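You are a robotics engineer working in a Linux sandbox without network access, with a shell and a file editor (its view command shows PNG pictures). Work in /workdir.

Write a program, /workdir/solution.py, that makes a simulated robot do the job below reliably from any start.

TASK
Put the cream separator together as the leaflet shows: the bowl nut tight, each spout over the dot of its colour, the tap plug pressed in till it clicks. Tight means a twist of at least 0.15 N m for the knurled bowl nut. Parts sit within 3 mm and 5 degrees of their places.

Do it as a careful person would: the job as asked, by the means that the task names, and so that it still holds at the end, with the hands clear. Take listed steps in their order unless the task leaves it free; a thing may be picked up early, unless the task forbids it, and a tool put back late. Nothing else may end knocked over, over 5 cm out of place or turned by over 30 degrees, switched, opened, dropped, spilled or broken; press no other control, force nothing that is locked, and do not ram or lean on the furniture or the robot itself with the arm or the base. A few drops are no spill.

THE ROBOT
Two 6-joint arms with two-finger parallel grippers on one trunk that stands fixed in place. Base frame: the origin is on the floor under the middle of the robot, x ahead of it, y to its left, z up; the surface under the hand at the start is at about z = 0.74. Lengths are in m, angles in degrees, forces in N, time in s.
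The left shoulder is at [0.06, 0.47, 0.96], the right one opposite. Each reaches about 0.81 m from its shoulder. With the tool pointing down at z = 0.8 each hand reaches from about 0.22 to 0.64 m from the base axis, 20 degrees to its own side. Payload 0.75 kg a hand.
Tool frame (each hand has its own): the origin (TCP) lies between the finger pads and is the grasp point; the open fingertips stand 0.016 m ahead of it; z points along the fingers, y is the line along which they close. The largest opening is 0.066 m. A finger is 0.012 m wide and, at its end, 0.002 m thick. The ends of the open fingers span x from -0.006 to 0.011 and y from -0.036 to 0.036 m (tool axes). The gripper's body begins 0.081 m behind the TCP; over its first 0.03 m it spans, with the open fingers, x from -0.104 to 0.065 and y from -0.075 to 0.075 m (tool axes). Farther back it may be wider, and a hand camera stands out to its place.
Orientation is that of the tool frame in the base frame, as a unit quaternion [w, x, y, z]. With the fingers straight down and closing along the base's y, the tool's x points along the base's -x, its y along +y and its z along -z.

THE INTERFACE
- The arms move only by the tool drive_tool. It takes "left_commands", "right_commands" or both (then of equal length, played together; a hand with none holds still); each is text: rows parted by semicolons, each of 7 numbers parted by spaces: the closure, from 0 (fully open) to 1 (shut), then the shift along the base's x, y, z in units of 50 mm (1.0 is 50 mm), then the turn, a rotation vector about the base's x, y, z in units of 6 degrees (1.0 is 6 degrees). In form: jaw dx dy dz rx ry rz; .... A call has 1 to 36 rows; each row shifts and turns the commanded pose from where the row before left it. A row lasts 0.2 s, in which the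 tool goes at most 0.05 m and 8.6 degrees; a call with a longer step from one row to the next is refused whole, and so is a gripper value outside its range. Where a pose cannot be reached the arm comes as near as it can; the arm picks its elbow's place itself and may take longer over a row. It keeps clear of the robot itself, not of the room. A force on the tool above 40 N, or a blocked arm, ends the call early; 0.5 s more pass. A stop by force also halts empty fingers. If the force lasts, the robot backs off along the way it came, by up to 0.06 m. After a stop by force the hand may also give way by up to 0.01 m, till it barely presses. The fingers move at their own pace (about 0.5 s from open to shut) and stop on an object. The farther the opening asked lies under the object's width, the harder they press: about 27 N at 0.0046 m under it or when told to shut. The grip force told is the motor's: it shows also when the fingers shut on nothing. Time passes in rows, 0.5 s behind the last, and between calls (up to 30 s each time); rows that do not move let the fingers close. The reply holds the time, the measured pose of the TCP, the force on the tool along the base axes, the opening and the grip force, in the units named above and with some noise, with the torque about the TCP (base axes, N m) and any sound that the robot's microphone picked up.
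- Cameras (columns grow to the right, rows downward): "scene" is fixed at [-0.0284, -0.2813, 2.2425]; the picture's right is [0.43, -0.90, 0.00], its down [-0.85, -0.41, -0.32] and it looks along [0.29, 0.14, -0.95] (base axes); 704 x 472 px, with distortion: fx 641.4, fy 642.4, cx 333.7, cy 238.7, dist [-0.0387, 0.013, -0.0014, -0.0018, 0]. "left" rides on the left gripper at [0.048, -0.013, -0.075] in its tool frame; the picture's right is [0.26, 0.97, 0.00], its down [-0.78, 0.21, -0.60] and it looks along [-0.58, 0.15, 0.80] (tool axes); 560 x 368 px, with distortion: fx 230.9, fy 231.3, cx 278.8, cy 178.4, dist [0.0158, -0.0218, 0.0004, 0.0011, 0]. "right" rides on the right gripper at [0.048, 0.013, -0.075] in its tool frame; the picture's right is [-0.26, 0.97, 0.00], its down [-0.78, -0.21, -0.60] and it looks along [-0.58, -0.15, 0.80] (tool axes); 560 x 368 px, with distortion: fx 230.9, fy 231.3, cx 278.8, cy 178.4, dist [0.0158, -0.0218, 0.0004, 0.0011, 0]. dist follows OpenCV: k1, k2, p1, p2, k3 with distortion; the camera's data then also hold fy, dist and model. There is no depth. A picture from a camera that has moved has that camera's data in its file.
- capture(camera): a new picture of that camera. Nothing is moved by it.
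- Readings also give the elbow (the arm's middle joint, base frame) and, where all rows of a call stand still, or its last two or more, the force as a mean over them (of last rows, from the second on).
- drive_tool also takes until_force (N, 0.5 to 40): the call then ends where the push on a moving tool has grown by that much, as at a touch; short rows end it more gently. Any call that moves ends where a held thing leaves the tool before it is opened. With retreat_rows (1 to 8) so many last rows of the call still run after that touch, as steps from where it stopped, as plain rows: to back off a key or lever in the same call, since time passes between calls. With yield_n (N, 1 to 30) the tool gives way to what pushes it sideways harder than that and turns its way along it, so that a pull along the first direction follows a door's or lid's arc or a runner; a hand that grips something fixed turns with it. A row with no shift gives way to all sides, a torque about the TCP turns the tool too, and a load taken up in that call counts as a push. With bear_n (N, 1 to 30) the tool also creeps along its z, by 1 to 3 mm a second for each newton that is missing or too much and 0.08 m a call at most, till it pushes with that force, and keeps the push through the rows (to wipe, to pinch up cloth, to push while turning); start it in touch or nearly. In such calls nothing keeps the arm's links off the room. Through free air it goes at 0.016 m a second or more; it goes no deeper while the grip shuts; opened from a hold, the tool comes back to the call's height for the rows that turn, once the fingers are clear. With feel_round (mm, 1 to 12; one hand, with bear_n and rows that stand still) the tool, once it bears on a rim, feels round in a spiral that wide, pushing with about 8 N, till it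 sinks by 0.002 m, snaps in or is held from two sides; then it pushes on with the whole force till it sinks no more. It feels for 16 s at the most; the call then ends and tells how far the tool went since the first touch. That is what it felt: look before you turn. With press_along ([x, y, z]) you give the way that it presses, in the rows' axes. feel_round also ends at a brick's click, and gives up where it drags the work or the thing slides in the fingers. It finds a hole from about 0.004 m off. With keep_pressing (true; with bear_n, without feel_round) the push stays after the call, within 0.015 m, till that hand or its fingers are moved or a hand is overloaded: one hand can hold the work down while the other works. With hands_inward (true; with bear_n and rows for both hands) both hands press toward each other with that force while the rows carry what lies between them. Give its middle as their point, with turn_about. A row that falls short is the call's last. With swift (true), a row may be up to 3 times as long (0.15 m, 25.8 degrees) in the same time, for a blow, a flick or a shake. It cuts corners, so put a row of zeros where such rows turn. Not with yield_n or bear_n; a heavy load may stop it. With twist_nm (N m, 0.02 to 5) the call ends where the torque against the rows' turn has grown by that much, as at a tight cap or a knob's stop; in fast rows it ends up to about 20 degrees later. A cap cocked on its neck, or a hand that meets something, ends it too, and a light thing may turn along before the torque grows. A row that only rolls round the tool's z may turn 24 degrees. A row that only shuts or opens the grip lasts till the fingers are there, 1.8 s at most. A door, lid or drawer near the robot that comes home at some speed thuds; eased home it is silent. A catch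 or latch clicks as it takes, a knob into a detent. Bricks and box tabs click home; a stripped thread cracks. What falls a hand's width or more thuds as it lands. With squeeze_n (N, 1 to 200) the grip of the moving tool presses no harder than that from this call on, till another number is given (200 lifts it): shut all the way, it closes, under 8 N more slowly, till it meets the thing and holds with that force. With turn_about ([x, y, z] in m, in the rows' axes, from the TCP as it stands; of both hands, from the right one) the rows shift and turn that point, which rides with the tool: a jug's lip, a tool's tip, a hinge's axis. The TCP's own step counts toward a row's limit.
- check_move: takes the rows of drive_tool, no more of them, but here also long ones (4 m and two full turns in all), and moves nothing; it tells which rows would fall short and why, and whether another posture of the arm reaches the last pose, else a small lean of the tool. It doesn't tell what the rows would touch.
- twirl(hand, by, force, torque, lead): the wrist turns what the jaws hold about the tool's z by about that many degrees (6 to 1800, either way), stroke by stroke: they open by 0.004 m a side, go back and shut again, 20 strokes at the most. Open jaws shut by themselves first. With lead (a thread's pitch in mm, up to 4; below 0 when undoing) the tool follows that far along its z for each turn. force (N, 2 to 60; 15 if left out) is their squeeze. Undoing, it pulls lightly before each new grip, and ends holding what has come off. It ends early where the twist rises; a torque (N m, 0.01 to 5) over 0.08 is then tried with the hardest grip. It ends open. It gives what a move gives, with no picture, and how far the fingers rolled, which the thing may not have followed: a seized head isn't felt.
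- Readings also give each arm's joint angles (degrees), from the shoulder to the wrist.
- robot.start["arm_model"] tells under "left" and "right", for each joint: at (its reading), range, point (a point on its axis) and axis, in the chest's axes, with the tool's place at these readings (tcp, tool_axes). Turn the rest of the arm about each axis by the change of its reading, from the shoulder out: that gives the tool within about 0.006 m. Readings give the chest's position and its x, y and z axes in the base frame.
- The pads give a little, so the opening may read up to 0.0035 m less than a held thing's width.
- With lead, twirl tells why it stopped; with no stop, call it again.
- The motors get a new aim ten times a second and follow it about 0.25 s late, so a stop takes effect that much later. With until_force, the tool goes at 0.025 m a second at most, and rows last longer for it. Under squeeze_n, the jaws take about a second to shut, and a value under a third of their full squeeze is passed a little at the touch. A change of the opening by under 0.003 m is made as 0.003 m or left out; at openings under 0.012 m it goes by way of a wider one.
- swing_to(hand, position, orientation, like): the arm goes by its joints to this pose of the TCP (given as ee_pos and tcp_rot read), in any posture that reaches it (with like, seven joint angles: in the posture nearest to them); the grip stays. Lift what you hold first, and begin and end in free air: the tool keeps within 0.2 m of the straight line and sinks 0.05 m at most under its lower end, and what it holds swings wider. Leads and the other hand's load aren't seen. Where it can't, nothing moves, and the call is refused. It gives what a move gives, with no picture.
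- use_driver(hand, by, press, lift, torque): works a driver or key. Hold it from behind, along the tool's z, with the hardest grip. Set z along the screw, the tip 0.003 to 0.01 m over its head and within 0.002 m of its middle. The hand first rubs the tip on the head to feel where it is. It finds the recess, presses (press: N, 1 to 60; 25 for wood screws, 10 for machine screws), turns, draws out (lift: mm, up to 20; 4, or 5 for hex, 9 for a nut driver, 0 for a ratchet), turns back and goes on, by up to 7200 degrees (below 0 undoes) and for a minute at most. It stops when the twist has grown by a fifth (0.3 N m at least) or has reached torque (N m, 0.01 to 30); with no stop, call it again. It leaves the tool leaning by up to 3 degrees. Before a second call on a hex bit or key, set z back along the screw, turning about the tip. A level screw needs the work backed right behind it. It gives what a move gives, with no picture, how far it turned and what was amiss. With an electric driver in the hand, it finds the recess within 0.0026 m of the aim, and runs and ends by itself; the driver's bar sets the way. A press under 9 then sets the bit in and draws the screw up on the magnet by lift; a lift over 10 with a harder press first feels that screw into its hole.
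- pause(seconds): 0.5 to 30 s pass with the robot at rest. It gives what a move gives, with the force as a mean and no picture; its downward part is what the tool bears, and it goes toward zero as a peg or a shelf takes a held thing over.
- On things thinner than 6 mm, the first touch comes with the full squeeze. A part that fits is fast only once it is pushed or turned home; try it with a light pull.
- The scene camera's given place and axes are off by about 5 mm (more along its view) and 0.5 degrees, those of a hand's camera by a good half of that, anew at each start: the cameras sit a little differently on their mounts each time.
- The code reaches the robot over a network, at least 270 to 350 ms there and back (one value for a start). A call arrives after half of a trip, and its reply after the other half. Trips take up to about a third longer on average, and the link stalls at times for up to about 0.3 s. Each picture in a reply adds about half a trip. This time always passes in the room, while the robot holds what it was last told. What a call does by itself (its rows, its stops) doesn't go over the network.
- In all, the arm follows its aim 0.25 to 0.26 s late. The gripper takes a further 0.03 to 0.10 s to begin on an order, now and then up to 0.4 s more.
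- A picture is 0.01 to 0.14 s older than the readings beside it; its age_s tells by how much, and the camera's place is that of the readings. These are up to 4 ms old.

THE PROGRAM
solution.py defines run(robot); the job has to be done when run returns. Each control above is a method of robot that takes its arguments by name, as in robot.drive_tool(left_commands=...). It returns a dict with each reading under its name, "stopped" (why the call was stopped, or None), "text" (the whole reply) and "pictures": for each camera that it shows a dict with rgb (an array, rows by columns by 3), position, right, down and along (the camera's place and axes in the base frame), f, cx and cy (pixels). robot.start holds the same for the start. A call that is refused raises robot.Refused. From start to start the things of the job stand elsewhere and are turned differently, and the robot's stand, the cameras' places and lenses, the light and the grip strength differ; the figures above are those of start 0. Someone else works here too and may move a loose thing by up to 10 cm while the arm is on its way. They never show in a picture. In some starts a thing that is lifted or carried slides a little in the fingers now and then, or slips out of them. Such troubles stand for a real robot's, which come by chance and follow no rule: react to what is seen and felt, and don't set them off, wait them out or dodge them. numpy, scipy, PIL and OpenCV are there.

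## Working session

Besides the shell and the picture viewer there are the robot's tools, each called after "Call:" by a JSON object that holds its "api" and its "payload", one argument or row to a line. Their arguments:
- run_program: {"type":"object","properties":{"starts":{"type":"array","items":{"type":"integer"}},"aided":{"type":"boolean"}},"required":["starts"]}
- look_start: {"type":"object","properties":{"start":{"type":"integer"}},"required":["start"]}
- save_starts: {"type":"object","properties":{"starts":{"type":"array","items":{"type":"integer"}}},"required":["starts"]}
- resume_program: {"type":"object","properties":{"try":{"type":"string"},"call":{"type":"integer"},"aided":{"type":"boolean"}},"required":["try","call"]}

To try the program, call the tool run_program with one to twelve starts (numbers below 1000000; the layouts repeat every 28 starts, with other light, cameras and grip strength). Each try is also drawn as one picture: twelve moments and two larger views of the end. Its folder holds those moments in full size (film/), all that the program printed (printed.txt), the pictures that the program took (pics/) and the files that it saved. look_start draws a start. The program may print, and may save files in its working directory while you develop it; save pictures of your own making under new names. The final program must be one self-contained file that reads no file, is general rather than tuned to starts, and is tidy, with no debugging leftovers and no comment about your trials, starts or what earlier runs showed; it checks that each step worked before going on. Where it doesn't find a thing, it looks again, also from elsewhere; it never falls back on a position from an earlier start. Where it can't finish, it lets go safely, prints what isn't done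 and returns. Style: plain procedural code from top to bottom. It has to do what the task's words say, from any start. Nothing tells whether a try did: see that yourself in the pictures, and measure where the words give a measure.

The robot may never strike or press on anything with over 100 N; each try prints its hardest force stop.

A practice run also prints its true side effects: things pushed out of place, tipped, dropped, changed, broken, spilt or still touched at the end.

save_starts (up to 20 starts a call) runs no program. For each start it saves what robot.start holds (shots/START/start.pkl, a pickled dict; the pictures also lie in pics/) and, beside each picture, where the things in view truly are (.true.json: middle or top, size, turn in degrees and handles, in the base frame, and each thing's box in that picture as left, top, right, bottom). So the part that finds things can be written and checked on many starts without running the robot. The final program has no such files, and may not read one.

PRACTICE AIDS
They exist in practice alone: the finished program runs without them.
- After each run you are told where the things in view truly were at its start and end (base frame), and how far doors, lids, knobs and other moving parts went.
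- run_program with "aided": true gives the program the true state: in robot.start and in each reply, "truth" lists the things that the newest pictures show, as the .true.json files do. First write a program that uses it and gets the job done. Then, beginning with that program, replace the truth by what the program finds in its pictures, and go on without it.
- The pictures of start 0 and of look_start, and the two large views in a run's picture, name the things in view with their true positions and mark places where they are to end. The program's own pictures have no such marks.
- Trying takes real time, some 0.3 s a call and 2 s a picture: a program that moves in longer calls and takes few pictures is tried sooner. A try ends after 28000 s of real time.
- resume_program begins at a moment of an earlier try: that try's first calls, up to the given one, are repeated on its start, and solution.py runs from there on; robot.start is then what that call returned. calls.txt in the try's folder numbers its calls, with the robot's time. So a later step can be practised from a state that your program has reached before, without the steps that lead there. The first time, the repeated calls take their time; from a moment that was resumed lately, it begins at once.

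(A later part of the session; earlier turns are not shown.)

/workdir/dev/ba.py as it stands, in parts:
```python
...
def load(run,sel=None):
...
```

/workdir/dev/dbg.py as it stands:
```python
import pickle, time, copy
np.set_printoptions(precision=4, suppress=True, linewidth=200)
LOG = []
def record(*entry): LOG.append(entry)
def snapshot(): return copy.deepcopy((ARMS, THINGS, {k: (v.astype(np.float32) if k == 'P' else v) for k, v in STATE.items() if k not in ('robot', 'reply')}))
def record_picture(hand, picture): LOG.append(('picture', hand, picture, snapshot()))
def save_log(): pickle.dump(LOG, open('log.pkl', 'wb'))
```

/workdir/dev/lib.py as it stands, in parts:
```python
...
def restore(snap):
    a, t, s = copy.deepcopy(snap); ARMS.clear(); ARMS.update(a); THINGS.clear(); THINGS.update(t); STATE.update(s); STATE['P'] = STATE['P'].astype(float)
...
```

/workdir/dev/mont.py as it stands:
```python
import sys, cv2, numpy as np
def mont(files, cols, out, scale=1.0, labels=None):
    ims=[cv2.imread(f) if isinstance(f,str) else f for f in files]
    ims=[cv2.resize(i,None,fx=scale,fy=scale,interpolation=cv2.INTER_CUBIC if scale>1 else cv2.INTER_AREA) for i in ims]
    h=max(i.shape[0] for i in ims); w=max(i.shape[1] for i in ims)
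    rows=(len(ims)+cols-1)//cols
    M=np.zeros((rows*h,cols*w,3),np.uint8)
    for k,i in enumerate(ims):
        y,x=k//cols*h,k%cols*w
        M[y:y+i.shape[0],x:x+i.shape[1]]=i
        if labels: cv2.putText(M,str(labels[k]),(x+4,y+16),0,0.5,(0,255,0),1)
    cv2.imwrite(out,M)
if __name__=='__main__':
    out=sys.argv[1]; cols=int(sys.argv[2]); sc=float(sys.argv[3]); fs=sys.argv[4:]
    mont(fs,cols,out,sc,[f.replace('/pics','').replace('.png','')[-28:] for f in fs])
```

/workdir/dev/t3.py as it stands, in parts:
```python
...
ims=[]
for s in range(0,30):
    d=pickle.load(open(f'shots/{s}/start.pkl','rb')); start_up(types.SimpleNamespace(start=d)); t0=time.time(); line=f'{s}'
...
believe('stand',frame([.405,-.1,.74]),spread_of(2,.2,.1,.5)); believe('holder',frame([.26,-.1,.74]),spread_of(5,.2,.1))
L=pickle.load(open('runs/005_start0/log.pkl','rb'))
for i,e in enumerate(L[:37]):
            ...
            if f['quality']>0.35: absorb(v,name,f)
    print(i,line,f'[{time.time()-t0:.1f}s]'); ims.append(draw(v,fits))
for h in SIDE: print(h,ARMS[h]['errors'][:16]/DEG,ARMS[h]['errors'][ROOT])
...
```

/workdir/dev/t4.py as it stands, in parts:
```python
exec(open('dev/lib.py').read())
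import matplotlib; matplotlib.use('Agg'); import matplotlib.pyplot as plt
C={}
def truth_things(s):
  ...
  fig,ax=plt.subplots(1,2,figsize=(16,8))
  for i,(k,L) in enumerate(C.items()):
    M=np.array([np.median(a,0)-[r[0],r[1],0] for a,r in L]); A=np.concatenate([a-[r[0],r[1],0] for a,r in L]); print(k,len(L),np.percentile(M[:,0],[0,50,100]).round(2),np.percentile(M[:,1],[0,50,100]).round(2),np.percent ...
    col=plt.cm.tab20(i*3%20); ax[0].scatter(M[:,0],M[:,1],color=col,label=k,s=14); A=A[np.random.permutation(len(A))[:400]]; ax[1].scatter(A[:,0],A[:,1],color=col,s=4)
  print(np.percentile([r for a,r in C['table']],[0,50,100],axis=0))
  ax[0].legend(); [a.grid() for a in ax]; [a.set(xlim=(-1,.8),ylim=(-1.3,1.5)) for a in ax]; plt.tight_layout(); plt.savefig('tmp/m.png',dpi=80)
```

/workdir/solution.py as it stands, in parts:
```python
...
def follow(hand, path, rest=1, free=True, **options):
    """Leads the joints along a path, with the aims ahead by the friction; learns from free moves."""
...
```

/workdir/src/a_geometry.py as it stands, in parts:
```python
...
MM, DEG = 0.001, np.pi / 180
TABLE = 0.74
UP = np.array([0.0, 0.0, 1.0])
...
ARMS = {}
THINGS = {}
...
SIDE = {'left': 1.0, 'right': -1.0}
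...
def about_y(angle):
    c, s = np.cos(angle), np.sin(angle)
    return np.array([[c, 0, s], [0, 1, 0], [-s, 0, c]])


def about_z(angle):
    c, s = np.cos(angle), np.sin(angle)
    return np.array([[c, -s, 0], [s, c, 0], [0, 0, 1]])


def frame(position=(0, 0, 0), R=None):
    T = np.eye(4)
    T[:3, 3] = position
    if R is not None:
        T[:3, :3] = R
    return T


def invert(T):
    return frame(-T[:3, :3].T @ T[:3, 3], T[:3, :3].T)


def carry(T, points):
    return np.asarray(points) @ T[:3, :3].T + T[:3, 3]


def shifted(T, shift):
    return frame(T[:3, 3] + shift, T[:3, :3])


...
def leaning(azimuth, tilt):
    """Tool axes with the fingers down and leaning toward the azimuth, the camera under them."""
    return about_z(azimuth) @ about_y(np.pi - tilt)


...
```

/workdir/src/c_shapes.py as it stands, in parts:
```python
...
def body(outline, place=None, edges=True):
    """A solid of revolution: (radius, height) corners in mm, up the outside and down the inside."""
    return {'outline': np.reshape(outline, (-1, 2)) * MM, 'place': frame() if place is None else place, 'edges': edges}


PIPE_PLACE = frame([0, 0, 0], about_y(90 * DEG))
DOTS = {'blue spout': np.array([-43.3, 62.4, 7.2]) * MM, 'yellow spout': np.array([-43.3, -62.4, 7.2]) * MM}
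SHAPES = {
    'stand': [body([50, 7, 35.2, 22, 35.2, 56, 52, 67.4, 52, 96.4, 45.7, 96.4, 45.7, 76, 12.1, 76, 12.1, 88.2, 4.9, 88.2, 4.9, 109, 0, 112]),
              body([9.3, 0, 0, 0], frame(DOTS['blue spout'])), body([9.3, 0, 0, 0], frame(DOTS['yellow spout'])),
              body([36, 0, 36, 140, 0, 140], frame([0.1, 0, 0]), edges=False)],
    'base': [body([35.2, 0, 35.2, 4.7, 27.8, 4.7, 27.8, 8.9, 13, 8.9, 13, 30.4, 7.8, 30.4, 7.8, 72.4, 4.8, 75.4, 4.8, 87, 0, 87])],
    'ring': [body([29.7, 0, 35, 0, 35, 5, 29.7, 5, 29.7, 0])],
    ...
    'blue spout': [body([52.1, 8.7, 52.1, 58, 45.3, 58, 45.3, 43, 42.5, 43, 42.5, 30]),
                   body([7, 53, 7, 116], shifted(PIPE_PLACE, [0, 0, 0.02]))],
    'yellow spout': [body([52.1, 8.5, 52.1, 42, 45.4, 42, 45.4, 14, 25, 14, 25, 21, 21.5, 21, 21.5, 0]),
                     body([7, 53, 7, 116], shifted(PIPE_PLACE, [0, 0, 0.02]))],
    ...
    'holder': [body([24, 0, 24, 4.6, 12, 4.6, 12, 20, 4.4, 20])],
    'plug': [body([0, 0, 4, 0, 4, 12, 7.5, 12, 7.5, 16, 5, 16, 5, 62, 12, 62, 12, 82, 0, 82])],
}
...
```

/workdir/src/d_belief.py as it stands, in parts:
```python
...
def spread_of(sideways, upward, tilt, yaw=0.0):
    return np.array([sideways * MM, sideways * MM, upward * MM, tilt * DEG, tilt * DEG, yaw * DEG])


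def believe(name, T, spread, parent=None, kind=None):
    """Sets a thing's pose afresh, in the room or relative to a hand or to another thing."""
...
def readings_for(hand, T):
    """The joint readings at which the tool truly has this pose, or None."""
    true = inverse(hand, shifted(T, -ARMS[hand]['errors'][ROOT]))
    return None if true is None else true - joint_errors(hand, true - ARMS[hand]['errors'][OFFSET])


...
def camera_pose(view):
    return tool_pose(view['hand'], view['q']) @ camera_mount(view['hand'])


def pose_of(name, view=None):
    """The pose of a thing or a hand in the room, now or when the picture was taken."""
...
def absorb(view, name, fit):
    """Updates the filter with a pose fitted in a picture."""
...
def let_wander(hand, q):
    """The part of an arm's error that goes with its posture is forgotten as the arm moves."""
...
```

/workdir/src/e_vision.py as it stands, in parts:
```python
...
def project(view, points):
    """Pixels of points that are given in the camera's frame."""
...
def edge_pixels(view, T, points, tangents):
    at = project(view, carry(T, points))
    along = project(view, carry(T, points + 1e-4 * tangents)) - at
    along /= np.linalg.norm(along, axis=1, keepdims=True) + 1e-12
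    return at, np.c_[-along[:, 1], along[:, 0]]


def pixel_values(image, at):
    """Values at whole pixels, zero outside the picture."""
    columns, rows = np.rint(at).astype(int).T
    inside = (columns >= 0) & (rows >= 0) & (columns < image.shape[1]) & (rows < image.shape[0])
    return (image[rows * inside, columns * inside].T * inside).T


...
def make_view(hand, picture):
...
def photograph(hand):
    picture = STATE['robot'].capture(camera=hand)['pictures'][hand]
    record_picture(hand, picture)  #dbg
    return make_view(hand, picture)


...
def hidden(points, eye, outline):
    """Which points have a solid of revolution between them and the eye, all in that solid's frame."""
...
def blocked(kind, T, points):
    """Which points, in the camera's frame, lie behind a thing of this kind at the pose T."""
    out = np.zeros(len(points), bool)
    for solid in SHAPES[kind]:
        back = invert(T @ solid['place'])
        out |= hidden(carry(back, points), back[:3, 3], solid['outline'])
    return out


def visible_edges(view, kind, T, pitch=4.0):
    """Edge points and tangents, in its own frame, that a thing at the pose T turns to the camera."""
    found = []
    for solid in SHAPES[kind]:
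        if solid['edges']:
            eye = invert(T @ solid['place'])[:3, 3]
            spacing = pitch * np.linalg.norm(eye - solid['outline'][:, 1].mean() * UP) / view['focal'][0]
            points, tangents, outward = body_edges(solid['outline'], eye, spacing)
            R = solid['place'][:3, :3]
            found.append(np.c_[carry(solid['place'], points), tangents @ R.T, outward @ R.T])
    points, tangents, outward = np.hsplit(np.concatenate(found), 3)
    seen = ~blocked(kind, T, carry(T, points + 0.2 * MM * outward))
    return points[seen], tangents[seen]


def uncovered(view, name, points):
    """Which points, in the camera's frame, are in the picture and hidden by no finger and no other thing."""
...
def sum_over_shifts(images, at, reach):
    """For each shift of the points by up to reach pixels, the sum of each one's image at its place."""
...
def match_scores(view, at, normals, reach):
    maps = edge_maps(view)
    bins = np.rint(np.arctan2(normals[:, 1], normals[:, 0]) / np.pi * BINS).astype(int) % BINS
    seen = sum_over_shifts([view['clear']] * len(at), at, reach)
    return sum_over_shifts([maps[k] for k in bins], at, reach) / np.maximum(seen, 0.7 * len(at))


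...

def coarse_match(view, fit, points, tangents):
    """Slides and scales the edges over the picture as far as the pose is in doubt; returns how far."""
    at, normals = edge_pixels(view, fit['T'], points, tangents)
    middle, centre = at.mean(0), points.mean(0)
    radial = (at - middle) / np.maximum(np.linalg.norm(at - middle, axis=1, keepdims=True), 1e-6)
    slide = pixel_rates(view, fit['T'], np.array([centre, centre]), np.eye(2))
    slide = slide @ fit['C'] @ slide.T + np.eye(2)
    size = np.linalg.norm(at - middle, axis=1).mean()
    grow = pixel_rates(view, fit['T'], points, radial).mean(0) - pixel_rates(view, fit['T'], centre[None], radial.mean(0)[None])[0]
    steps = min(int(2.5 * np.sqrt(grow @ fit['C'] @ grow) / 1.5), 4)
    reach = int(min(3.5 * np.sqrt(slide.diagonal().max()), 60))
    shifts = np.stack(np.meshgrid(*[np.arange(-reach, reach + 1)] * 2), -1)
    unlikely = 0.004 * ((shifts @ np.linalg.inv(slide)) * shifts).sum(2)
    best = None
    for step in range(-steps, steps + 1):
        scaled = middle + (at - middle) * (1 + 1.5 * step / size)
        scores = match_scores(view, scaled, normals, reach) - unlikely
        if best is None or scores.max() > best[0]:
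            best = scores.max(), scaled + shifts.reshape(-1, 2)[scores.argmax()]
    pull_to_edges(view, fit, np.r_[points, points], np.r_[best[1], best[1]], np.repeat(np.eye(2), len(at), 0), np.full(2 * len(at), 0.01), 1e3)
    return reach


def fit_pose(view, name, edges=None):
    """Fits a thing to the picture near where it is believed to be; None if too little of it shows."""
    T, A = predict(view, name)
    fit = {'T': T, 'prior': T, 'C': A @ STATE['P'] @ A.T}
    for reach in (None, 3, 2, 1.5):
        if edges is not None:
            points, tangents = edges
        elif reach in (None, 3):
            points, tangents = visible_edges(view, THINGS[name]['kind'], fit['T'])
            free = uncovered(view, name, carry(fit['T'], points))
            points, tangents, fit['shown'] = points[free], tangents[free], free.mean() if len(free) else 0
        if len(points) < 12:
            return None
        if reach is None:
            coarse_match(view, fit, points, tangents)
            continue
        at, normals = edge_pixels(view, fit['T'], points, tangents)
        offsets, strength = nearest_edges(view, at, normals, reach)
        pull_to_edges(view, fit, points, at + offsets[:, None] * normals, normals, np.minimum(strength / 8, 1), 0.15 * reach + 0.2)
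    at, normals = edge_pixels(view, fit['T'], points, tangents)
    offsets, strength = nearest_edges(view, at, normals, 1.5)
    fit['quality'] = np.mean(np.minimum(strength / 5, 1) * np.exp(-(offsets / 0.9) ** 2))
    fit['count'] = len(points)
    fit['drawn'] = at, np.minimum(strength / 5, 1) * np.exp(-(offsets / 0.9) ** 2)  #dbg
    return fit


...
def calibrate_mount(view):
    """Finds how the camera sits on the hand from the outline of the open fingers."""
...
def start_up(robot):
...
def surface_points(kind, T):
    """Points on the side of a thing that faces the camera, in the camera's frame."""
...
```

View /workdir/tmp/m.png

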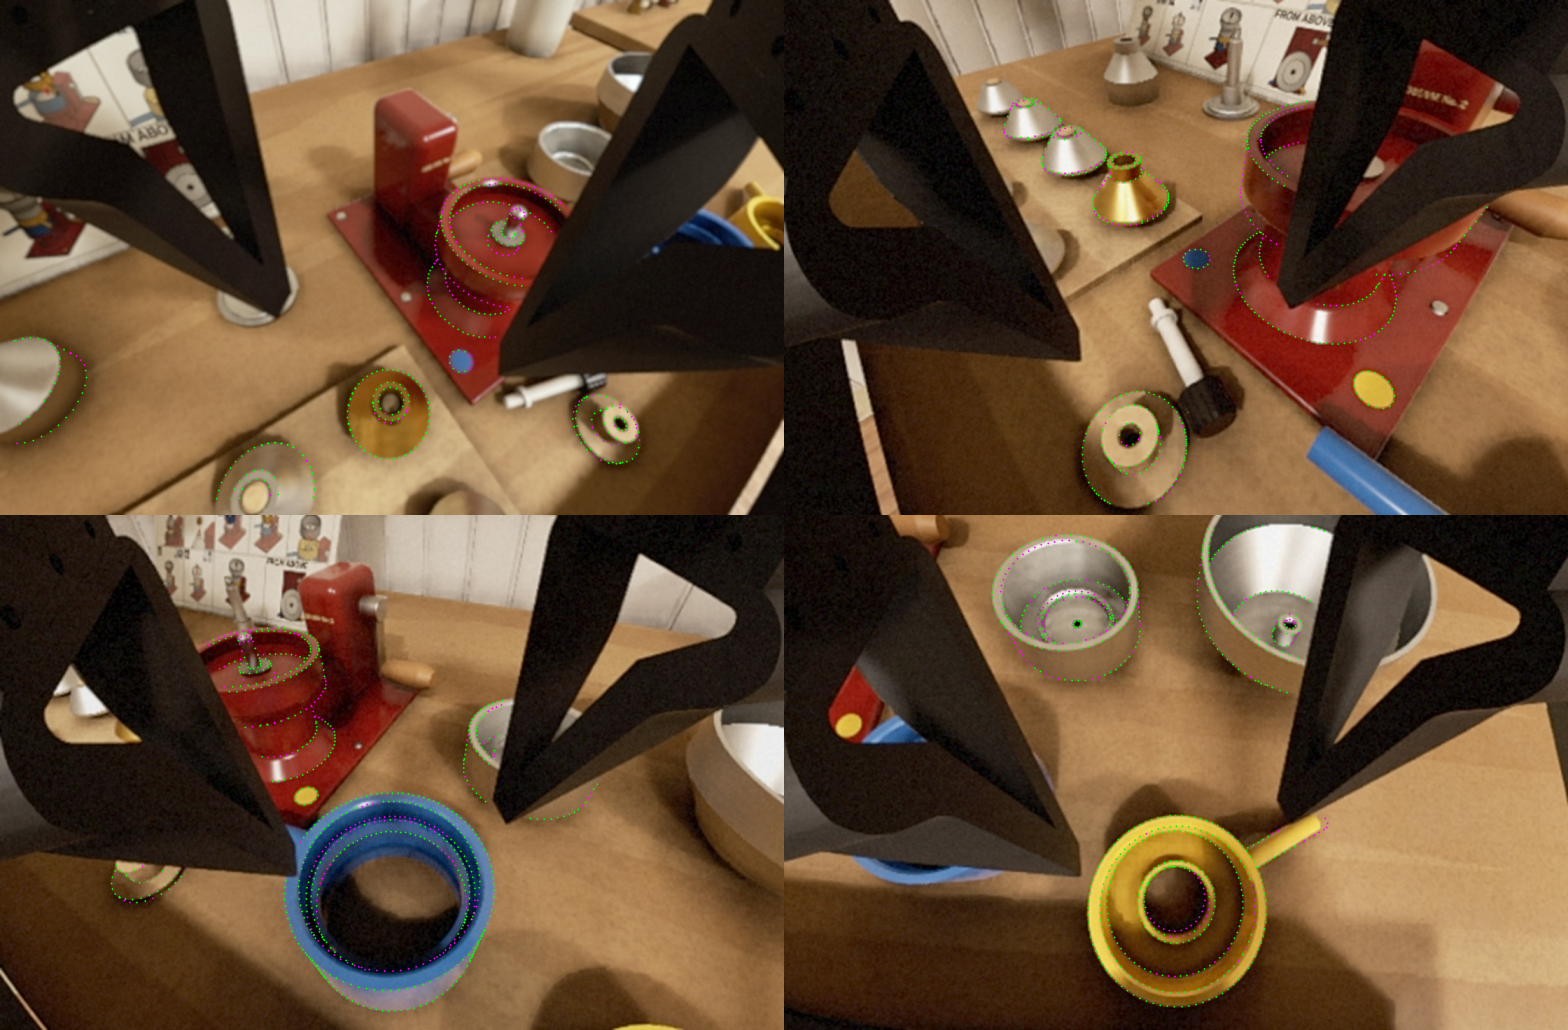

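```bash
cd /workdir; python - <<'E'
s=open('dev/t4.py').read()
s=s.replace("import matplotlib; matplotlib.use('Agg'); import matplotlib.pyplot as plt\n","")
s=s[:s.index("  fig,ax")]+'''  for i,(k,L) in enumerate(C.items()):
    M=np.array([np.median(a,0)-[r[0],r[1],0] for a,r in L]); A=np.concatenate([a-[r[0],r[1],0] for a,r in L]); print('%-12s'%k,len(L),'med g',np.percentile(M[:,0],[0,50,100]).round(2),'b',np.percentile(M[:,1],[0,50,100]).round(2),'v',np.percentile(M[:,2]/[r[2] for a,r in L],[0,50,100]).round(2),'| px g',np.percentile(A[:,0],[2,20,80,98]).round(2),'b',np.percentile(A[:,1],[2,20,80,98]).round(2))
  print(np.percentile([r for a,r in C['table']],[0,50,100],axis=0))
'''
open('dev/t4.py','w').write(s)
E
python dev/t4.py
```

```text
table        60 med g [-0.01  0.    0.01] b [-0.02 -0.    0.03] v [0.93 1.   1.05] | px g [-1.33 -0.13  0.08  0.41] b [-1.22 -0.31  0.18  1.21]
hood         30 med g [0.08 0.13 0.21] b [0.23 0.38 0.53] v [0.66 0.84 1.  ] | px g [-0.16 -0.02  0.25  0.31] b [-0.49 -0.06  0.6   0.8 ]
ring         24 med g [-0.9  -0.72 -0.64] b [-0.86 -0.61 -0.53] v [0.77 1.06 1.23] | px g [-1.24 -0.86 -0.55 -0.2 ] b [-1.29 -0.84 -0.48 -0.09]
disc         156 med g [0.11 0.18 0.24] b [0.31 0.47 0.56] v [0.83 0.98 1.13] | px g [-0.02  0.07  0.23  0.31] b [-0.05  0.19  0.59  0.78]
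top disc     46 med g [-0.13 -0.09 -0.04] b [-0.76 -0.65 -0.4 ] v [0.83 0.93 1.04] | px g [-0.58 -0.24 -0.02  0.06] b [-1.55 -1.01 -0.33 -0.02]
nut          31 med g [-0.07  0.    0.06] b [-0.56 -0.41 -0.29] v [1.   1.13 1.28] | px g [-0.62 -0.23  0.03  0.06] b [-1.38 -0.84 -0.27 -0.14]
blue spout   25 med g [0.57 0.75 0.85] b [1.58 1.78 1.89] v [0.27 0.48 0.69] | px g [0.01 0.29 0.96 1.54] b [0.35 1.   2.15 2.83]
chamber      11 med g [0.23 0.25 0.27] b [0.54 0.59 0.64] v [0.88 1.   1.18] | px g [-0.11  0.19  0.28  0.33] b [-0.32  0.41  0.67  0.8 ]
yellow spout 21 med g [-0.17 -0.08  0.02] b [-1.14 -0.81 -0.5 ] v [0.59 0.98 1.2 ] | px g [-0.54 -0.26  0.13  0.24] b [-1.74 -1.29 -0.25  0.26]
float        24 med g [0.22 0.3  0.37] b [0.51 0.72 0.87] v [1.13 1.51 1.83] | px g [0.12 0.24 0.32 0.37] b [0.31 0.57 0.79 0.88]
base         8 med g [0.19 0.22 0.25] b [0.49 0.54 0.62] v [0.81 0.98 1.07] | px g [-0.08  0.11  0.27  0.33] b [-0.2   0.32  0.66  0.83]
tank         2 med g [0.23 0.23 0.24] b [0.56 0.57 0.58] v [0.86 0.87 0.89] | px g [-0.26 -0.02  0.28  0.34] b [-0.53 -0.07  0.67  0.8 ]
[[ -0.4822  -1.1266 101.    ]
 [ -0.3828  -0.9614 128.5   ]
 [ -0.2666  -0.7658 181.    ]]
```

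```bash
cd /workdir; cat >> dev/t3.py <<'E'
pickle.dump((snapshot(),VV),open('tmp/replay5.pkl','wb'))
E
sed -i 's/^L=pickle.load/VV=[]; L=pickle.load/; s/ims.append(draw(v,fits))/ims.append(draw(v,fits)); v.pop("maps",0); VV.append((v,camera_pose(v)))/; s/for s in range(0,30)/for s in range(0)/' dev/t3.py; python dev/t3.py >/dev/null; cat > dev/rect2.py <<'E'
def rectify(v,cam,T,xs,zs,res=0.2,gam=0.6):
    """picture on the plane through the z axis of T that faces the camera; mm"""
    e=carry(invert(T),cam[:3,3]); a=np.array([-e[1],e[0],0])/np.hypot(e[0],e[1])
    X,Z=np.meshgrid(np.arange(xs[0],xs[1],res),np.arange(zs[1],zs[0],-res)); P=(X[...,None]*a+Z[...,None]*UP)*MM
    return plane_im(v,carry(invert(cam)@T,P),xs,zs,res,gam)
def plane_im(v,P,xs,zs,res,gam=0.6,step=10):
    uv=project(v,P).astype(np.float32); im=cv2.remap((255*(v['rgb'][...,::-1]/255.)**gam).astype(np.uint8),uv[...,0],uv[...,1],cv2.INTER_CUBIC)
    for x in range(int(np.ceil(xs[0]/step)*step),int(xs[1]),step):
        for z in range(int(np.ceil(zs[0]/step)*step),int(zs[1])+1,step): cv2.drawMarker(im,(int(round((x-xs[0])/res)),int(round((zs[1]-z)/res))),(0,255,0) if x and z else (0,0,255),0,5)
    for z in range(int(np.ceil(zs[0]/step)*step),int(zs[1]),step): cv2.putText(im,str(z),(0,int((zs[1]-z)/res)),0,0.35,(0,255,255))
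    for x in range(int(np.ceil(xs[0]/step)*step),int(xs[1]),2*step): cv2.putText(im,str(x),(int((x-xs[0])/res),im.shape[0]-3),0,0.35,(0,255,255))
    return im
E
cat > dev/t5.py <<'E'
exec(open('dev/lib.py').read()); exec(open('dev/rect2.py').read())
snap,VV=pickle.load(open('tmp/replay5.pkl','rb')); restore(snap)
def tri(obs):
    A=np.zeros((3,3));b=np.zeros(3)
    for i,X,Y in obs:
        v,c=VV[i]; d=c[:3,:3]@np.r_[(np.array([559-X,367-Y])-v['centre'])/v['focal'],1]; d/=np.linalg.norm(d); M=np.eye(3)-np.outer(d,d); A+=M; b+=M@c[:3,3]
    return np.linalg.solve(A,b)
tip=tri([(23,262,960-736),(24,827-560,951-736),(3,920-560,289)]); head=tri([(23,293,1050-736),(24,866-560,1028-736)]); print(tip,head)
z=(head-tip); z/=np.linalg.norm(z); y=np.cross(UP,z); y/=np.linalg.norm(y); T=frame(tip,np.c_[np.cross(y,z),y,z])
ims=[rectify(*VV[i],T,(-25,25),(-10,95),0.15) for i in (22,23,24,3)]
mont(ims,4,'tmp/m.png')
ims=[]
for n,I in (('blue spout',(21,22,24,25,26)),('yellow spout',(26,28,29,30,35))):
    T=pose_of(n)
    for i in I:
        v,c=VV[i]; e=carry(invert(T),c[:3,3]); print(n,i,e)
        X,Z=np.meshgrid(np.arange(30,130,.3),np.arange(60,-5,-.3)); 
        ims.append(plane_im(v,carry(invert(c)@T,np.stack([X,0*X,Z],-1)*MM),(30,130),(-5,60),.3))
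mont(ims,5,'tmp/m2.png')
E
python dev/t5.py
```

```text
[ 0.3185 -0.0466  0.744 ] [ 0.2916 -0.1181  0.7576]
blue spout 21 [0.0491 0.0182 0.2242]
blue spout 22 [0.1464 0.0381 0.2755]
blue spout 24 [0.1221 0.058  0.1714]
blue spout 25 [-0.0216  0.0403  0.3014]
blue spout 26 [ 0.0152 -0.0101  0.2533]
yellow spout 26 [-0.1034  0.1387  0.2532]
yellow spout 28 [-0.0189 -0.0395  0.2976]
yellow spout 29 [-0.002   0.0246  0.2436]
yellow spout 30 [-0.0291 -0.0703  0.2038]
yellow spout 35 [0.183  0.1712 0.2679]
```

View /workdir/tmp/m.png

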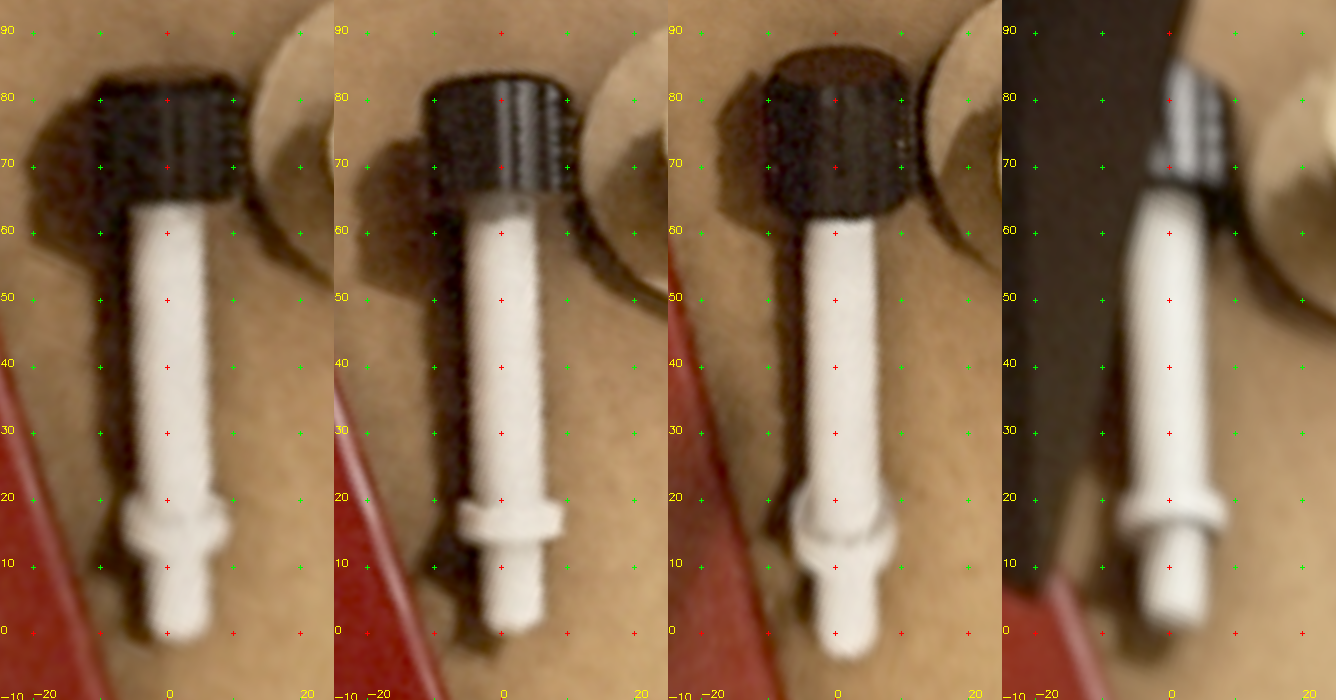

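View /workdir/tmp/m2.png

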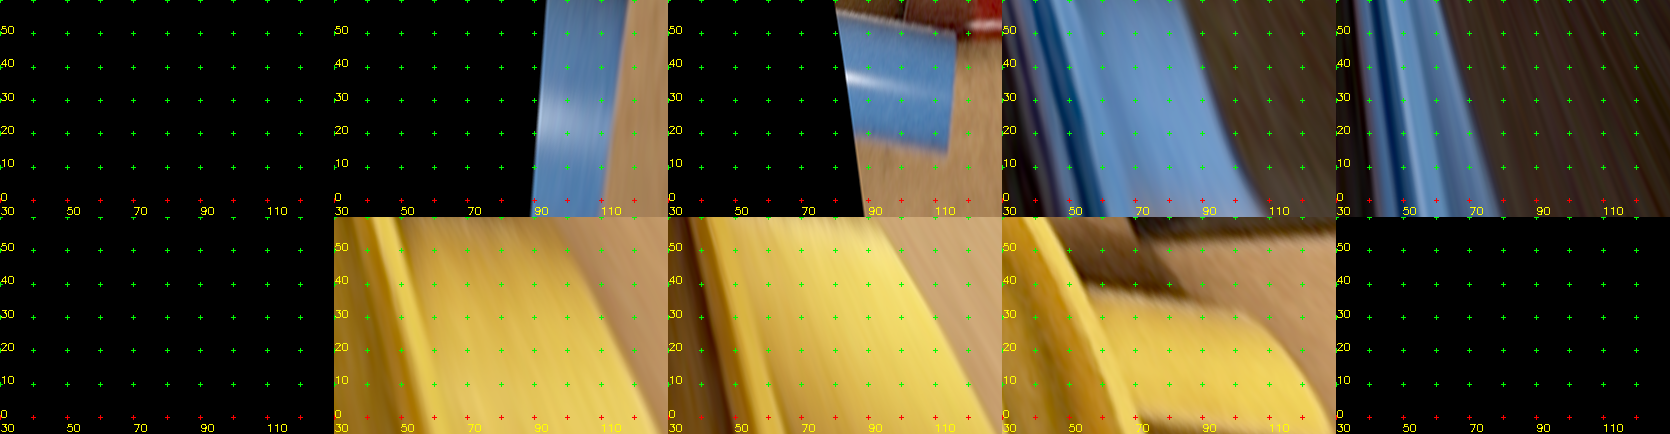

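```bash
cd /workdir; python - <<'E'
s=open('src/c_shapes.py').read()
s=s.replace("PIPE_PLACE = frame([0, 0, 0], about_y(90 * DEG))\n","")
s=s.replace("body([7, 53, 7, 116], shifted(PIPE_PLACE, [0, 0, 0.02]))],\n    'yellow","body([6, 54, 6, 116], frame([0, 0, 44 * MM], about_y(96 * DEG)))],\n    'yellow")
s=s.replace("body([7, 53, 7, 116], shifted(PIPE_PLACE, [0, 0, 0.02]))],\n    'chamber","body([6, 54, 6, 116], frame([0, 0, 27 * MM], about_y(96 * DEG)))],\n    'chamber")
s=s.replace("[0, 0, 4, 0, 4, 12, 7.5, 12, 7.5, 16, 5, 16, 5, 62, 12, 62, 12, 82, 0, 82]","[0, 0, 4.2, 0, 4.2, 14, 7.7, 14, 7.7, 18.3, 5.2, 18.3, 5.2, 65.5, 11.3, 65.5, 11.3, 82, 0, 82]")
open('src/c_shapes.py','w').write(s)
E
cat > src/f_find.py <<'E'
# ---------------------------------------------------------------- finding things

RACK_LEVEL = {'ring': 18 * MM, 'disc': 19 * MM, 'top disc': 19 * MM}
TINT = {'stand': 'red', 'ring': 'red', 'blue spout': 'blue', 'yellow spout': 'yellow', 'top disc': 'yellow', 'nut': 'yellow',
        'disc': 'metal', 'base': 'metal', 'hood': 'metal', 'chamber': 'metal', 'tank': 'metal', 'float': 'white',
        'plug': 'white', 'holder': 'wood'}
DISCS = ['disc %d' % number for number in range(1, 7)]


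def table_grid(pitch, height=0.0):
    x, y = np.meshgrid(np.arange(0.17, 0.78, pitch), np.arange(-0.76, 0.76, pitch), indexing='ij')
    return np.stack([x, y, np.full_like(x, TABLE + height)], -1)


def to_pixels(view, points):
    return project(view, carry(invert(camera_pose(view)), points))


def hues(rgb):
    rgb = rgb.astype(np.float32) + 8
    return np.stack([np.log(rgb[..., 1] / rgb[..., 0]), np.log(rgb[..., 2] / rgb[..., 0]), np.log(rgb.max(-1))], -1)


def learn_table_colour(views):
    """Colours are judged against the table's, which undoes each camera's cast and the light's."""
    for hand, arm in ARMS.items():
        samples = []
        for view in views:
            if view['hand'] == hand:
                at = to_pixels(view, table_grid(0.01)[6:-14, 15:-15].reshape(-1, 3))
                samples.append(pixel_values(view['rgb'], at[pixel_values(view['clear'], at) > 0]))
        arm['table colour'] = np.median(hues(np.concatenate(samples)), 0)


def tint_map(view, tint):
    if tint not in view:
        green, blue, bright = np.moveaxis(hues(cv2.GaussianBlur(view['rgb'], (0, 0), 0.7)) - ARMS[view['hand']]['table colour'], -1, 0)
        view[tint] = (view['clear'] * {
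            'red': (green < -0.45) & (bright > -1.2),
            'blue': (green > 0.4) & (blue > 1.2),
            'yellow': (green > -0.3) & (blue < -0.25) & (bright > -0.5),
            'metal': (green > 0.05) & (blue > 0.2) & (blue < 1.0) & (bright > -0.9),
            'white': (green > 0.12) & (blue > 0.35) & (blue < 1.1) & (bright > -0.15),
            'wood': (np.abs(green) < 0.25) & (blue > -0.35) & (blue < 0.35),
            'black': bright < -0.6}[tint]).astype(np.float32)
    return view[tint]


def tint_share(view, name, T):
    kind = THINGS[name]['kind']
    points = surface_points(kind, T)
    points = points[uncovered(view, name, points)]
    return pixel_values(tint_map(view, TINT[kind]), project(view, points)).mean() if len(points) else 0.0


def track(view, name, least=0.45):
    """Fits a thing in a picture and takes the fit into the filter if it is a good one."""
    fit = fit_pose(view, name)
    good = fit is not None and fit['shown'] > 0.25 and fit['quality'] > least and fit['surprise'] < 30
    record('fit', name, fit and {k: v for k, v in fit.items()}, good)  #dbg
    if good:
        absorb(view, name, fit)
    return fit if good else None


def track_neighbours(view, limit=0.35, skip=()):
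    """Sharpens the arm's calibration on the things round about that are known well."""
    camera = camera_pose(view)[:3, 3]
    distances = {name: np.linalg.norm(pose_of(name, view)[:3, 3] - camera) for name, thing in THINGS.items()
                 if not thing['lost'] and thing['parent'] is None and name not in skip}
    for name in sorted(distances, key=distances.get):
        if distances[name] < limit:
            track(view, name, 0.55)


def upright_candidates(view, kind, level):
    """Places on the table where a thing of this kind may stand, with their scores, best first."""
    room, tint = invert(camera_pose(view)), tint_map(view, TINT[kind])
    outline = SHAPES[kind][0]['outline']
    middle = outline[:, 1].max() / 2
    tiles = table_grid(0.05, level).reshape(-1, 3)
    near = cv2.blur(tint, (41, 41))
    inside = carry(room, tiles + middle * UP)
    tiles = tiles[(pixel_values(near, project(view, inside)) > 0.01) & (np.linalg.norm(inside, axis=1) < 0.5) & (inside[:, 2] > 0.05)]
    offsets = np.stack(np.meshgrid(*[np.arange(-25, 26, 1.0) * MM] * 2, [0]), -1).reshape(-1, 3)
    found = []
    for tile in tiles:
        T = room @ frame(tile)
        points, tangents = visible_edges(view, kind, T, max(3.0, outline[:, 0].max() / (7 * MM)), 1)
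        at, normals = edge_pixels(view, T, points, tangents)
        skin = project(view, surface_points(kind, T))
        centres = project(view, carry(T, offsets + middle * UP))
        shifts = np.rint(centres - centres[len(centres) // 2]).astype(int)
        reach = min(np.abs(shifts).max(), 50)
        share = sum_over_shifts([tint] * len(skin), skin, reach) / len(skin)
        if share.max() > 0.25:
            scores = cv2.dilate(match_scores(view, at, normals, reach), np.ones((2, 2))) * np.minimum(share / 0.4, 1)
            scores = pixel_values(scores, shifts + reach)
            found.append((scores.max(), frame(tile + offsets[scores.argmax()])))
    return sorted(found, key=lambda candidate: -candidate[0])


def lying_plug(centre, yaw):
    """The plug's pose as it lies on its collar and head, with the head toward the yaw."""
    R = about_z(yaw) @ about_y(86 * DEG)
    return frame(np.r_[centre[:2], TABLE + 9.5 * MM] - 41 * MM * R[:, 2], R)


def plug_candidates(view):
    """Places and turns at which a white stick with a black end lies on the table."""
    grid = table_grid(2 * MM, 9 * MM)
    inside = carry(invert(camera_pose(view)), grid)
    at = np.where(np.linalg.norm(inside, axis=-1, keepdims=True) < 0.5, project(view, inside), -9).astype(np.float32)
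    white, black = (cv2.remap(tint_map(view, tint), at[..., 0], at[..., 1], cv2.INTER_LINEAR) for tint in ('white', 'black'))
    x, y = np.mgrid[-24:25, -24:25] * 2.0
    found = []
    for yaw in np.arange(0, 360, 10) * DEG:
        along, across = x * np.cos(yaw) + y * np.sin(yaw), np.abs(y * np.cos(yaw) - x * np.sin(yaw))
        length = (along > -39) & (along < 20)
        shaft, beside, head = length & (across < 3), length & (across > 9) & (across < 14), (np.abs(along - 33) < 6) & (across < 8)
        scores = cv2.filter2D(white, -1, shaft / shaft.sum() - beside / beside.sum() - head / head.sum())
        scores *= 0.5 + 0.5 * cv2.filter2D(black, -1, head / head.sum())
        found.append((0.4 * scores.max(), lying_plug(grid.reshape(-1, 3)[scores.argmax()], yaw)))
    return sorted(found, key=lambda candidate: -candidate[0])


def pipe_yaw(views, name, T):
    """The way a spout's pipe points, from where its colour shows round the cup, and how surely."""
    yaws = np.arange(0, 360, 2) * DEG
    axis = carry(SHAPES[name][1]['place'], np.outer(np.arange(62, 114, 4) * MM, UP))
    points = np.concatenate([carry(T @ frame(R=about_z(yaw)), axis) for yaw in yaws])
    coloured, seen = np.zeros(len(yaws)), np.zeros(len(yaws))
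    for view in views:
        room = invert(camera_pose(view))
        inside = carry(room, points)
        cup = invert(room @ T)
        free = uncovered(view, name, inside) & ~hidden(carry(cup, inside), cup[:3, 3], SHAPES[name][0]['outline'] * [1.06, 1.06])
        coloured += (pixel_values(tint_map(view, TINT[name]), project(view, inside)) * free).reshape(len(yaws), -1).sum(1)
        seen += free.reshape(len(yaws), -1).sum(1)
    shares = coloured / (seen + 4)
    shares = sum(np.roll(shares, k) for k in (-1, 0, 1)) / 3
    return yaws[shares.argmax()], shares.max()


def footprint(name):
    """Where a thing's middle is, and how far round that nothing else can stand."""
    kind = THINGS[name]['kind']
    if kind == 'plug':
        return carry(pose_of(name), 41 * MM * UP), 8 * MM
    return pose_of(name)[:3, 3], SHAPES[kind][0]['outline'][:, 0].max()


def crowded(name):
    centre, radius = footprint(name)
    others = [footprint(other) for other, thing in THINGS.items() if other != name and not thing['lost'] and thing['parent'] is None]
    return any(np.linalg.norm((centre - middle)[:2]) < 0.8 * (radius + size) for middle, size in others)


def loose_spread(kind, sideways):
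    if kind == 'plug':
        return spread_of(sideways, 0.7, 1.5, 8)
    return spread_of(sideways, 0.5 if kind in RACK_LEVEL else 0.2, 0.3, {'stand': 2, 'blue spout': 3, 'yellow spout': 3}.get(kind, 0))


def find(views, name, level=None):
    """Searches the pictures for a thing that is not known yet or no longer where it was."""
    kind = 'disc' if name in DISCS else name
    level = RACK_LEVEL.get(kind, 0.0) if level is None else level
    candidates = []
    for view in views:
        if (kind, level) not in view:
            view[kind, level] = plug_candidates(view) if kind == 'plug' else upright_candidates(view, kind, level)
        candidates += [(score, T, view) for score, T in view[kind, level] if score > 0.07]
    tried = []
    for score, T, view in sorted(candidates, key=lambda candidate: -candidate[0]):
        believe(name, T, loose_spread(kind, 30), kind=kind)
        if crowded(name):
            continue
        if kind.endswith('spout'):
            T = T @ frame(R=about_z(pipe_yaw([view], name, T)[0]))
            believe(name, T, loose_spread(kind, 30), kind=kind)
        let_wander(view['hand'], view['q'])
        fit = fit_pose(view, name, limit=5)
        merit = 0 if fit is None else fit['quality'] * min(fit['shown'] / 0.7, 1) * min(tint_share(view, name, fit['T']) / 0.35, 1)
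        tried.append((merit, T, view, fit))
        if len(tried) == 6:
            break
    merit, T, view, fit = max(tried, key=lambda trial: trial[0], default=(0, frame(), None, None))
    record('find', name, [(round(t[0], 2), t[1][:2, 3].round(3)) for t in tried])  #dbg
    believe(name, T, loose_spread(kind, 30), kind=kind)
    if merit < 0.5:
        THINGS[name]['lost'] = True
        return False
    absorb(view, name, fit)
    for other in views:
        if other is not view and np.linalg.norm(camera_pose(other)[:3, 3] - T[:3, 3]) < 0.48:
            let_wander(other['hand'], other['q'])
            track(other, name, 0.5)
    return True


E
python - <<'E'
s=open('/workdir/src/e_vision.py').read()
s=s.replace("def visible_edges(view, kind, T, pitch=4.0):","def visible_edges(view, kind, T, pitch=4.0, solids=None):").replace("    for solid in SHAPES[kind]:\n        if solid['edges']:","    for solid in SHAPES[kind][:solids]:\n        if solid['edges']:")
s=s.replace("def coarse_match(view, fit, points, tangents):\n    \"\"\"Slides and scales the edges over the picture as far as the pose is in doubt; returns how far.\"\"\"","def coarse_match(view, fit, points, tangents, limit):\n    \"\"\"Slides and scales the edges over the picture as far as the pose is in doubt.\"\"\"").replace("diagonal().max()), 60))","diagonal().max()), limit))").replace("1e3)\n    return reach\n","1e3)\n")
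s=s.replace("def fit_pose(view, name, edges=None):","def fit_pose(view, name, edges=None, limit=60):").replace("coarse_match(view, fit, points, tangents)\n","coarse_match(view, fit, points, tangents, limit)\n")
open('/workdir/src/e_vision.py','w').write(s)
E
cat > dev/x2.py <<'E'
def run(robot):
    start_up(robot)
    for h in SIDE: calibrate_mount(make_view(h, robot.start['pictures'][h]))
    def go(h, T):
        q = readings_for(h, T); arm = ARMS[h]; n = int(np.abs(q - arm['q']).max() / (6 * DEG)) + 1
        follow(h, list(np.linspace(arm['q'], q, n + 1)[1:]))
    go('left', frame([0.3, 0.42, 1.02], leaning(0, 0)))
    for h in ('right', 'left'):
        for x, y, t in ((0.27, 0.13, -5), (0.39, 0.13, 0), (0.47, 0.15, 10), (0.5, 0.42, 0), (0.38, 0.42, 0), (0.27, 0.42, -5))[::1 if h == 'right' else -1]:
            go(h, frame([x, y * SIDE[h], 1.0], leaning(0, t * DEG))); photograph(h)
    LOG.append(('scene', robot.capture(camera='scene')['pictures']['scene']))
    save_log()
E
cat > dev/build.sh <<'E'
#!/bin/bash
# dev build: modules + debugging helpers + the given main
cd /workdir; (cat src/a_geometry.py dev/dbg.py; for f in src/[b-y]_*.py; do cat $f; done; cat ${1:-src/z_run.py}) > solution.py; python -m py_compile solution.py
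E
chmod +x dev/build.sh; dev/build.sh dev/x2.py
```

```text
(no output)
```

Call:
{"api": "run_program", "payload": {
  "starts": [2,18,7]
}}

```text
start 2: the program ran to its end; ended at 33 s after 26 calls; force stops 0; side effects: none; picture: runs/008_start2/film.png
truly, at the start (base frame, m): bowl base middle [0.6, 0.119, 0.783], turned -73.0 degrees; sealing ring middle [0.286, 0.348, 0.76], turned -83.0 degrees; cone disc middle [0.298, 0.259, 0.772], turned -83.0 degrees; cone disc middle [0.309, 0.17, 0.772], turned -83.0 degrees; cone disc middle [0.32, 0.08, 0.772], turned -83.0 degrees; cone disc middle [0.376, 0.359, 0.772], turned -83.0 degrees; cone disc middle [0.387, 0.27, 0.772], turned -83.0 degrees; cone disc middle [0.398, 0.181, 0.772], turned -83.0 degrees; brass top disc middle [0.41, 0.092, 0.777], turned -83.0 degrees; bowl hood middle [0.553, 0.427, 0.773], turned -7.0 degrees; skim milk spout middle [0.353, -0.213, 0.769], turned -18.0 degrees; cream spout middle [0.289, -0.394, 0.761], turned -91.0 degrees; float chamber middle [0.692, -0.189, 0.763], turned 146.0 degrees; milk float middle [0.407, 0.471, 0.753], turned -121.0 degrees; milk tank middle [0.557, -0.503, 0.78], turned 143.0 degrees; knurled bowl nut middle [0.582, 0.221, 0.746], turned 167.0 degrees
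truly, at the end (base frame, m): bowl base middle [0.6, 0.119, 0.783], turned -73.0 degrees; sealing ring middle [0.286, 0.348, 0.76], turned -83.0 degrees; cone disc middle [0.298, 0.259, 0.772], turned -83.0 degrees; cone disc middle [0.309, 0.17, 0.772], turned -83.0 degrees; cone disc middle [0.32, 0.08, 0.772], turned -83.0 degrees; cone disc middle [0.376, 0.359, 0.772], turned -83.0 degrees; cone disc middle [0.387, 0.27, 0.772], turned -83.0 degrees; cone disc middle [0.398, 0.181, 0.772], turned -83.0 degrees; brass top disc middle [0.41, 0.092, 0.777], turned -83.0 degrees; bowl hood middle [0.553, 0.427, 0.773], turned -7.0 degrees; skim milk spout middle [0.353, -0.213, 0.769], turned -18.0 degrees; cream spout middle [0.289, -0.394, 0.761], turned -91.0 degrees; float chamber middle [0.692, -0.189, 0.763], turned 146.0 degrees; milk float middle [0.407, 0.471, 0.753], turned -121.0 degrees; milk tank middle [0.557, -0.503, 0.78], turned 143.0 degrees; knurled bowl nut middle [0.582, 0.221, 0.746], turned 167.0 degrees

start 18: the program ran to its end; ended at 32 s after 26 calls; force stops 0; side effects: none; picture: runs/008_start18/film.png
truly, at the start (base frame, m): bowl base middle [0.492, 0.259, 0.783], turned -98.0 degrees; sealing ring middle [0.305, 0.52, 0.76], turned -90.0 degrees; cone disc middle [0.305, 0.43, 0.772], turned -90.0 degrees; cone disc middle [0.305, 0.34, 0.772], turned -90.0 degrees; cone disc middle [0.305, 0.25, 0.772], turned -90.0 degrees; cone disc middle [0.395, 0.52, 0.772], turned -90.0 degrees; cone disc middle [0.395, 0.43, 0.772], turned -90.0 degrees; cone disc middle [0.395, 0.34, 0.772], turned -90.0 degrees; brass top disc middle [0.395, 0.25, 0.777], turned -90.0 degrees; bowl hood middle [0.489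, 0.377, 0.773], turned 3.0 degrees; skim milk spout middle [0.303, -0.097, 0.769], turned -7.0 degrees; cream spout middle [0.326, -0.323, 0.761], turned -92.0 degrees; float chamber middle [0.565, -0.088, 0.763], turned -99.0 degrees; milk float middle [0.438, 0.616, 0.753], turned -168.0 degrees; milk tank middle [0.538, -0.281, 0.78], turned -119.0 degrees; knurled bowl nut middle [0.601, 0.215, 0.746], turned -93.0 degrees
truly, at the end (base frame, m): bowl base middle [0.492, 0.259, 0.783], turned -98.0 degrees; sealing ring middle [0.305, 0.52, 0.76], turned -90.0 degrees; cone disc middle [0.305, 0.43, 0.772], turned -90.0 degrees; cone disc middle [0.305, 0.34, 0.772], turned -90.0 degrees; cone disc middle [0.305, 0.25, 0.772], turned -90.0 degrees; cone disc middle [0.395, 0.52, 0.772], turned -90.0 degrees; cone disc middle [0.395, 0.43, 0.772], turned -90.0 degrees; cone disc middle [0.395, 0.34, 0.772], turned -90.0 degrees; brass top disc middle [0.395, 0.25, 0.777], turned -90.0 degrees; bowl hood middle [0.489, 0.377, 0.773], turned 3.0 degrees; skim milk spout middle [0.303, -0.097, 0.769], turned -7.0 degrees; cream spout middle [0.326, -0.323, 0.761], turned -92.0 degrees; float chamber middle [0.565, -0.088, 0.763], turned -99.0 degrees; milk float middle [0.438, 0.616, 0.753], turned -168.0 degrees; milk tank middle [0.538, -0.281, 0.78], turned -119.0 degrees; knurled bowl nut middle [0.601, 0.215, 0.746], turned -93.0 degrees

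start 7: the program ran to its end; ended at 33 s after 26 calls; force stops 0; side effects: none; picture: runs/008_start7/film.png
truly, at the start (base frame, m): bowl base middle [0.483, 0.094, 0.783], turned 170.0 degrees; sealing ring middle [0.253, 0.41, 0.76], turned -93.0 degrees; cone disc middle [0.249, 0.32, 0.772], turned -93.0 degrees; cone disc middle [0.244, 0.23, 0.772], turned -93.0 degrees; cone disc middle [0.239, 0.141, 0.772], turned -93.0 degrees; cone disc middle [0.343, 0.406, 0.772], turned -93.0 degrees; cone disc middle [0.338, 0.316, 0.772], turned -93.0 degrees; cone disc middle [0.334, 0.226, 0.772], turned -93.0 degrees; brass top disc middle [0.329, 0.136, 0.777], turned -93.0 degrees; bowl hood middle [0.511, 0.223, 0.773], turned -104.0 degrees; skim milk spout middle [0.281, -0.218, 0.769], turned -15.0 degrees; cream spout middle [0.274, -0.434, 0.761], turned 164.0 degrees; float chamber middle [0.483, -0.252, 0.763], turned -158.0 degrees; milk float middle [0.494, 0.319, 0.753], turned 73.0 degrees; milk tank middle [0.497, -0.469, 0.78], turned -15.0 degrees; knurled bowl nut middle [0.428, 0.361, 0.746], turned -104.0 degrees
truly, at the end (base frame, m): bowl base middle [0.483, 0.094, 0.783], turned 170.0 degrees; sealing ring middle [0.253, 0.41, 0.76], turned -93.0 degrees; cone disc middle [0.249, 0.32, 0.772], turned -93.0 degrees; cone disc middle [0.244, 0.23, 0.772], turned -93.0 degrees; cone disc middle [0.239, 0.141, 0.772], turned -93.0 degrees; cone disc middle [0.343, 0.406, 0.772], turned -93.0 degrees; cone disc middle [0.338, 0.316, 0.772], turned -93.0 degrees; cone disc middle [0.334, 0.226, 0.772], turned -93.0 degrees; brass top disc middle [0.329, 0.136, 0.777], turned -93.0 degrees; bowl hood middle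 [0.511, 0.223, 0.773], turned -104.0 degrees; skim milk spout middle [0.281, -0.218, 0.769], turned -15.0 degrees; cream spout middle [0.274, -0.434, 0.761], turned 164.0 degrees; float chamber middle [0.483, -0.252, 0.763], turned -158.0 degrees; milk float middle [0.494, 0.319, 0.753], turned 73.0 degrees; milk tank middle [0.497, -0.469, 0.78], turned -15.0 degrees; tap plug middle [0.561, 0.012, 0.75], turned -114.0 degrees
```

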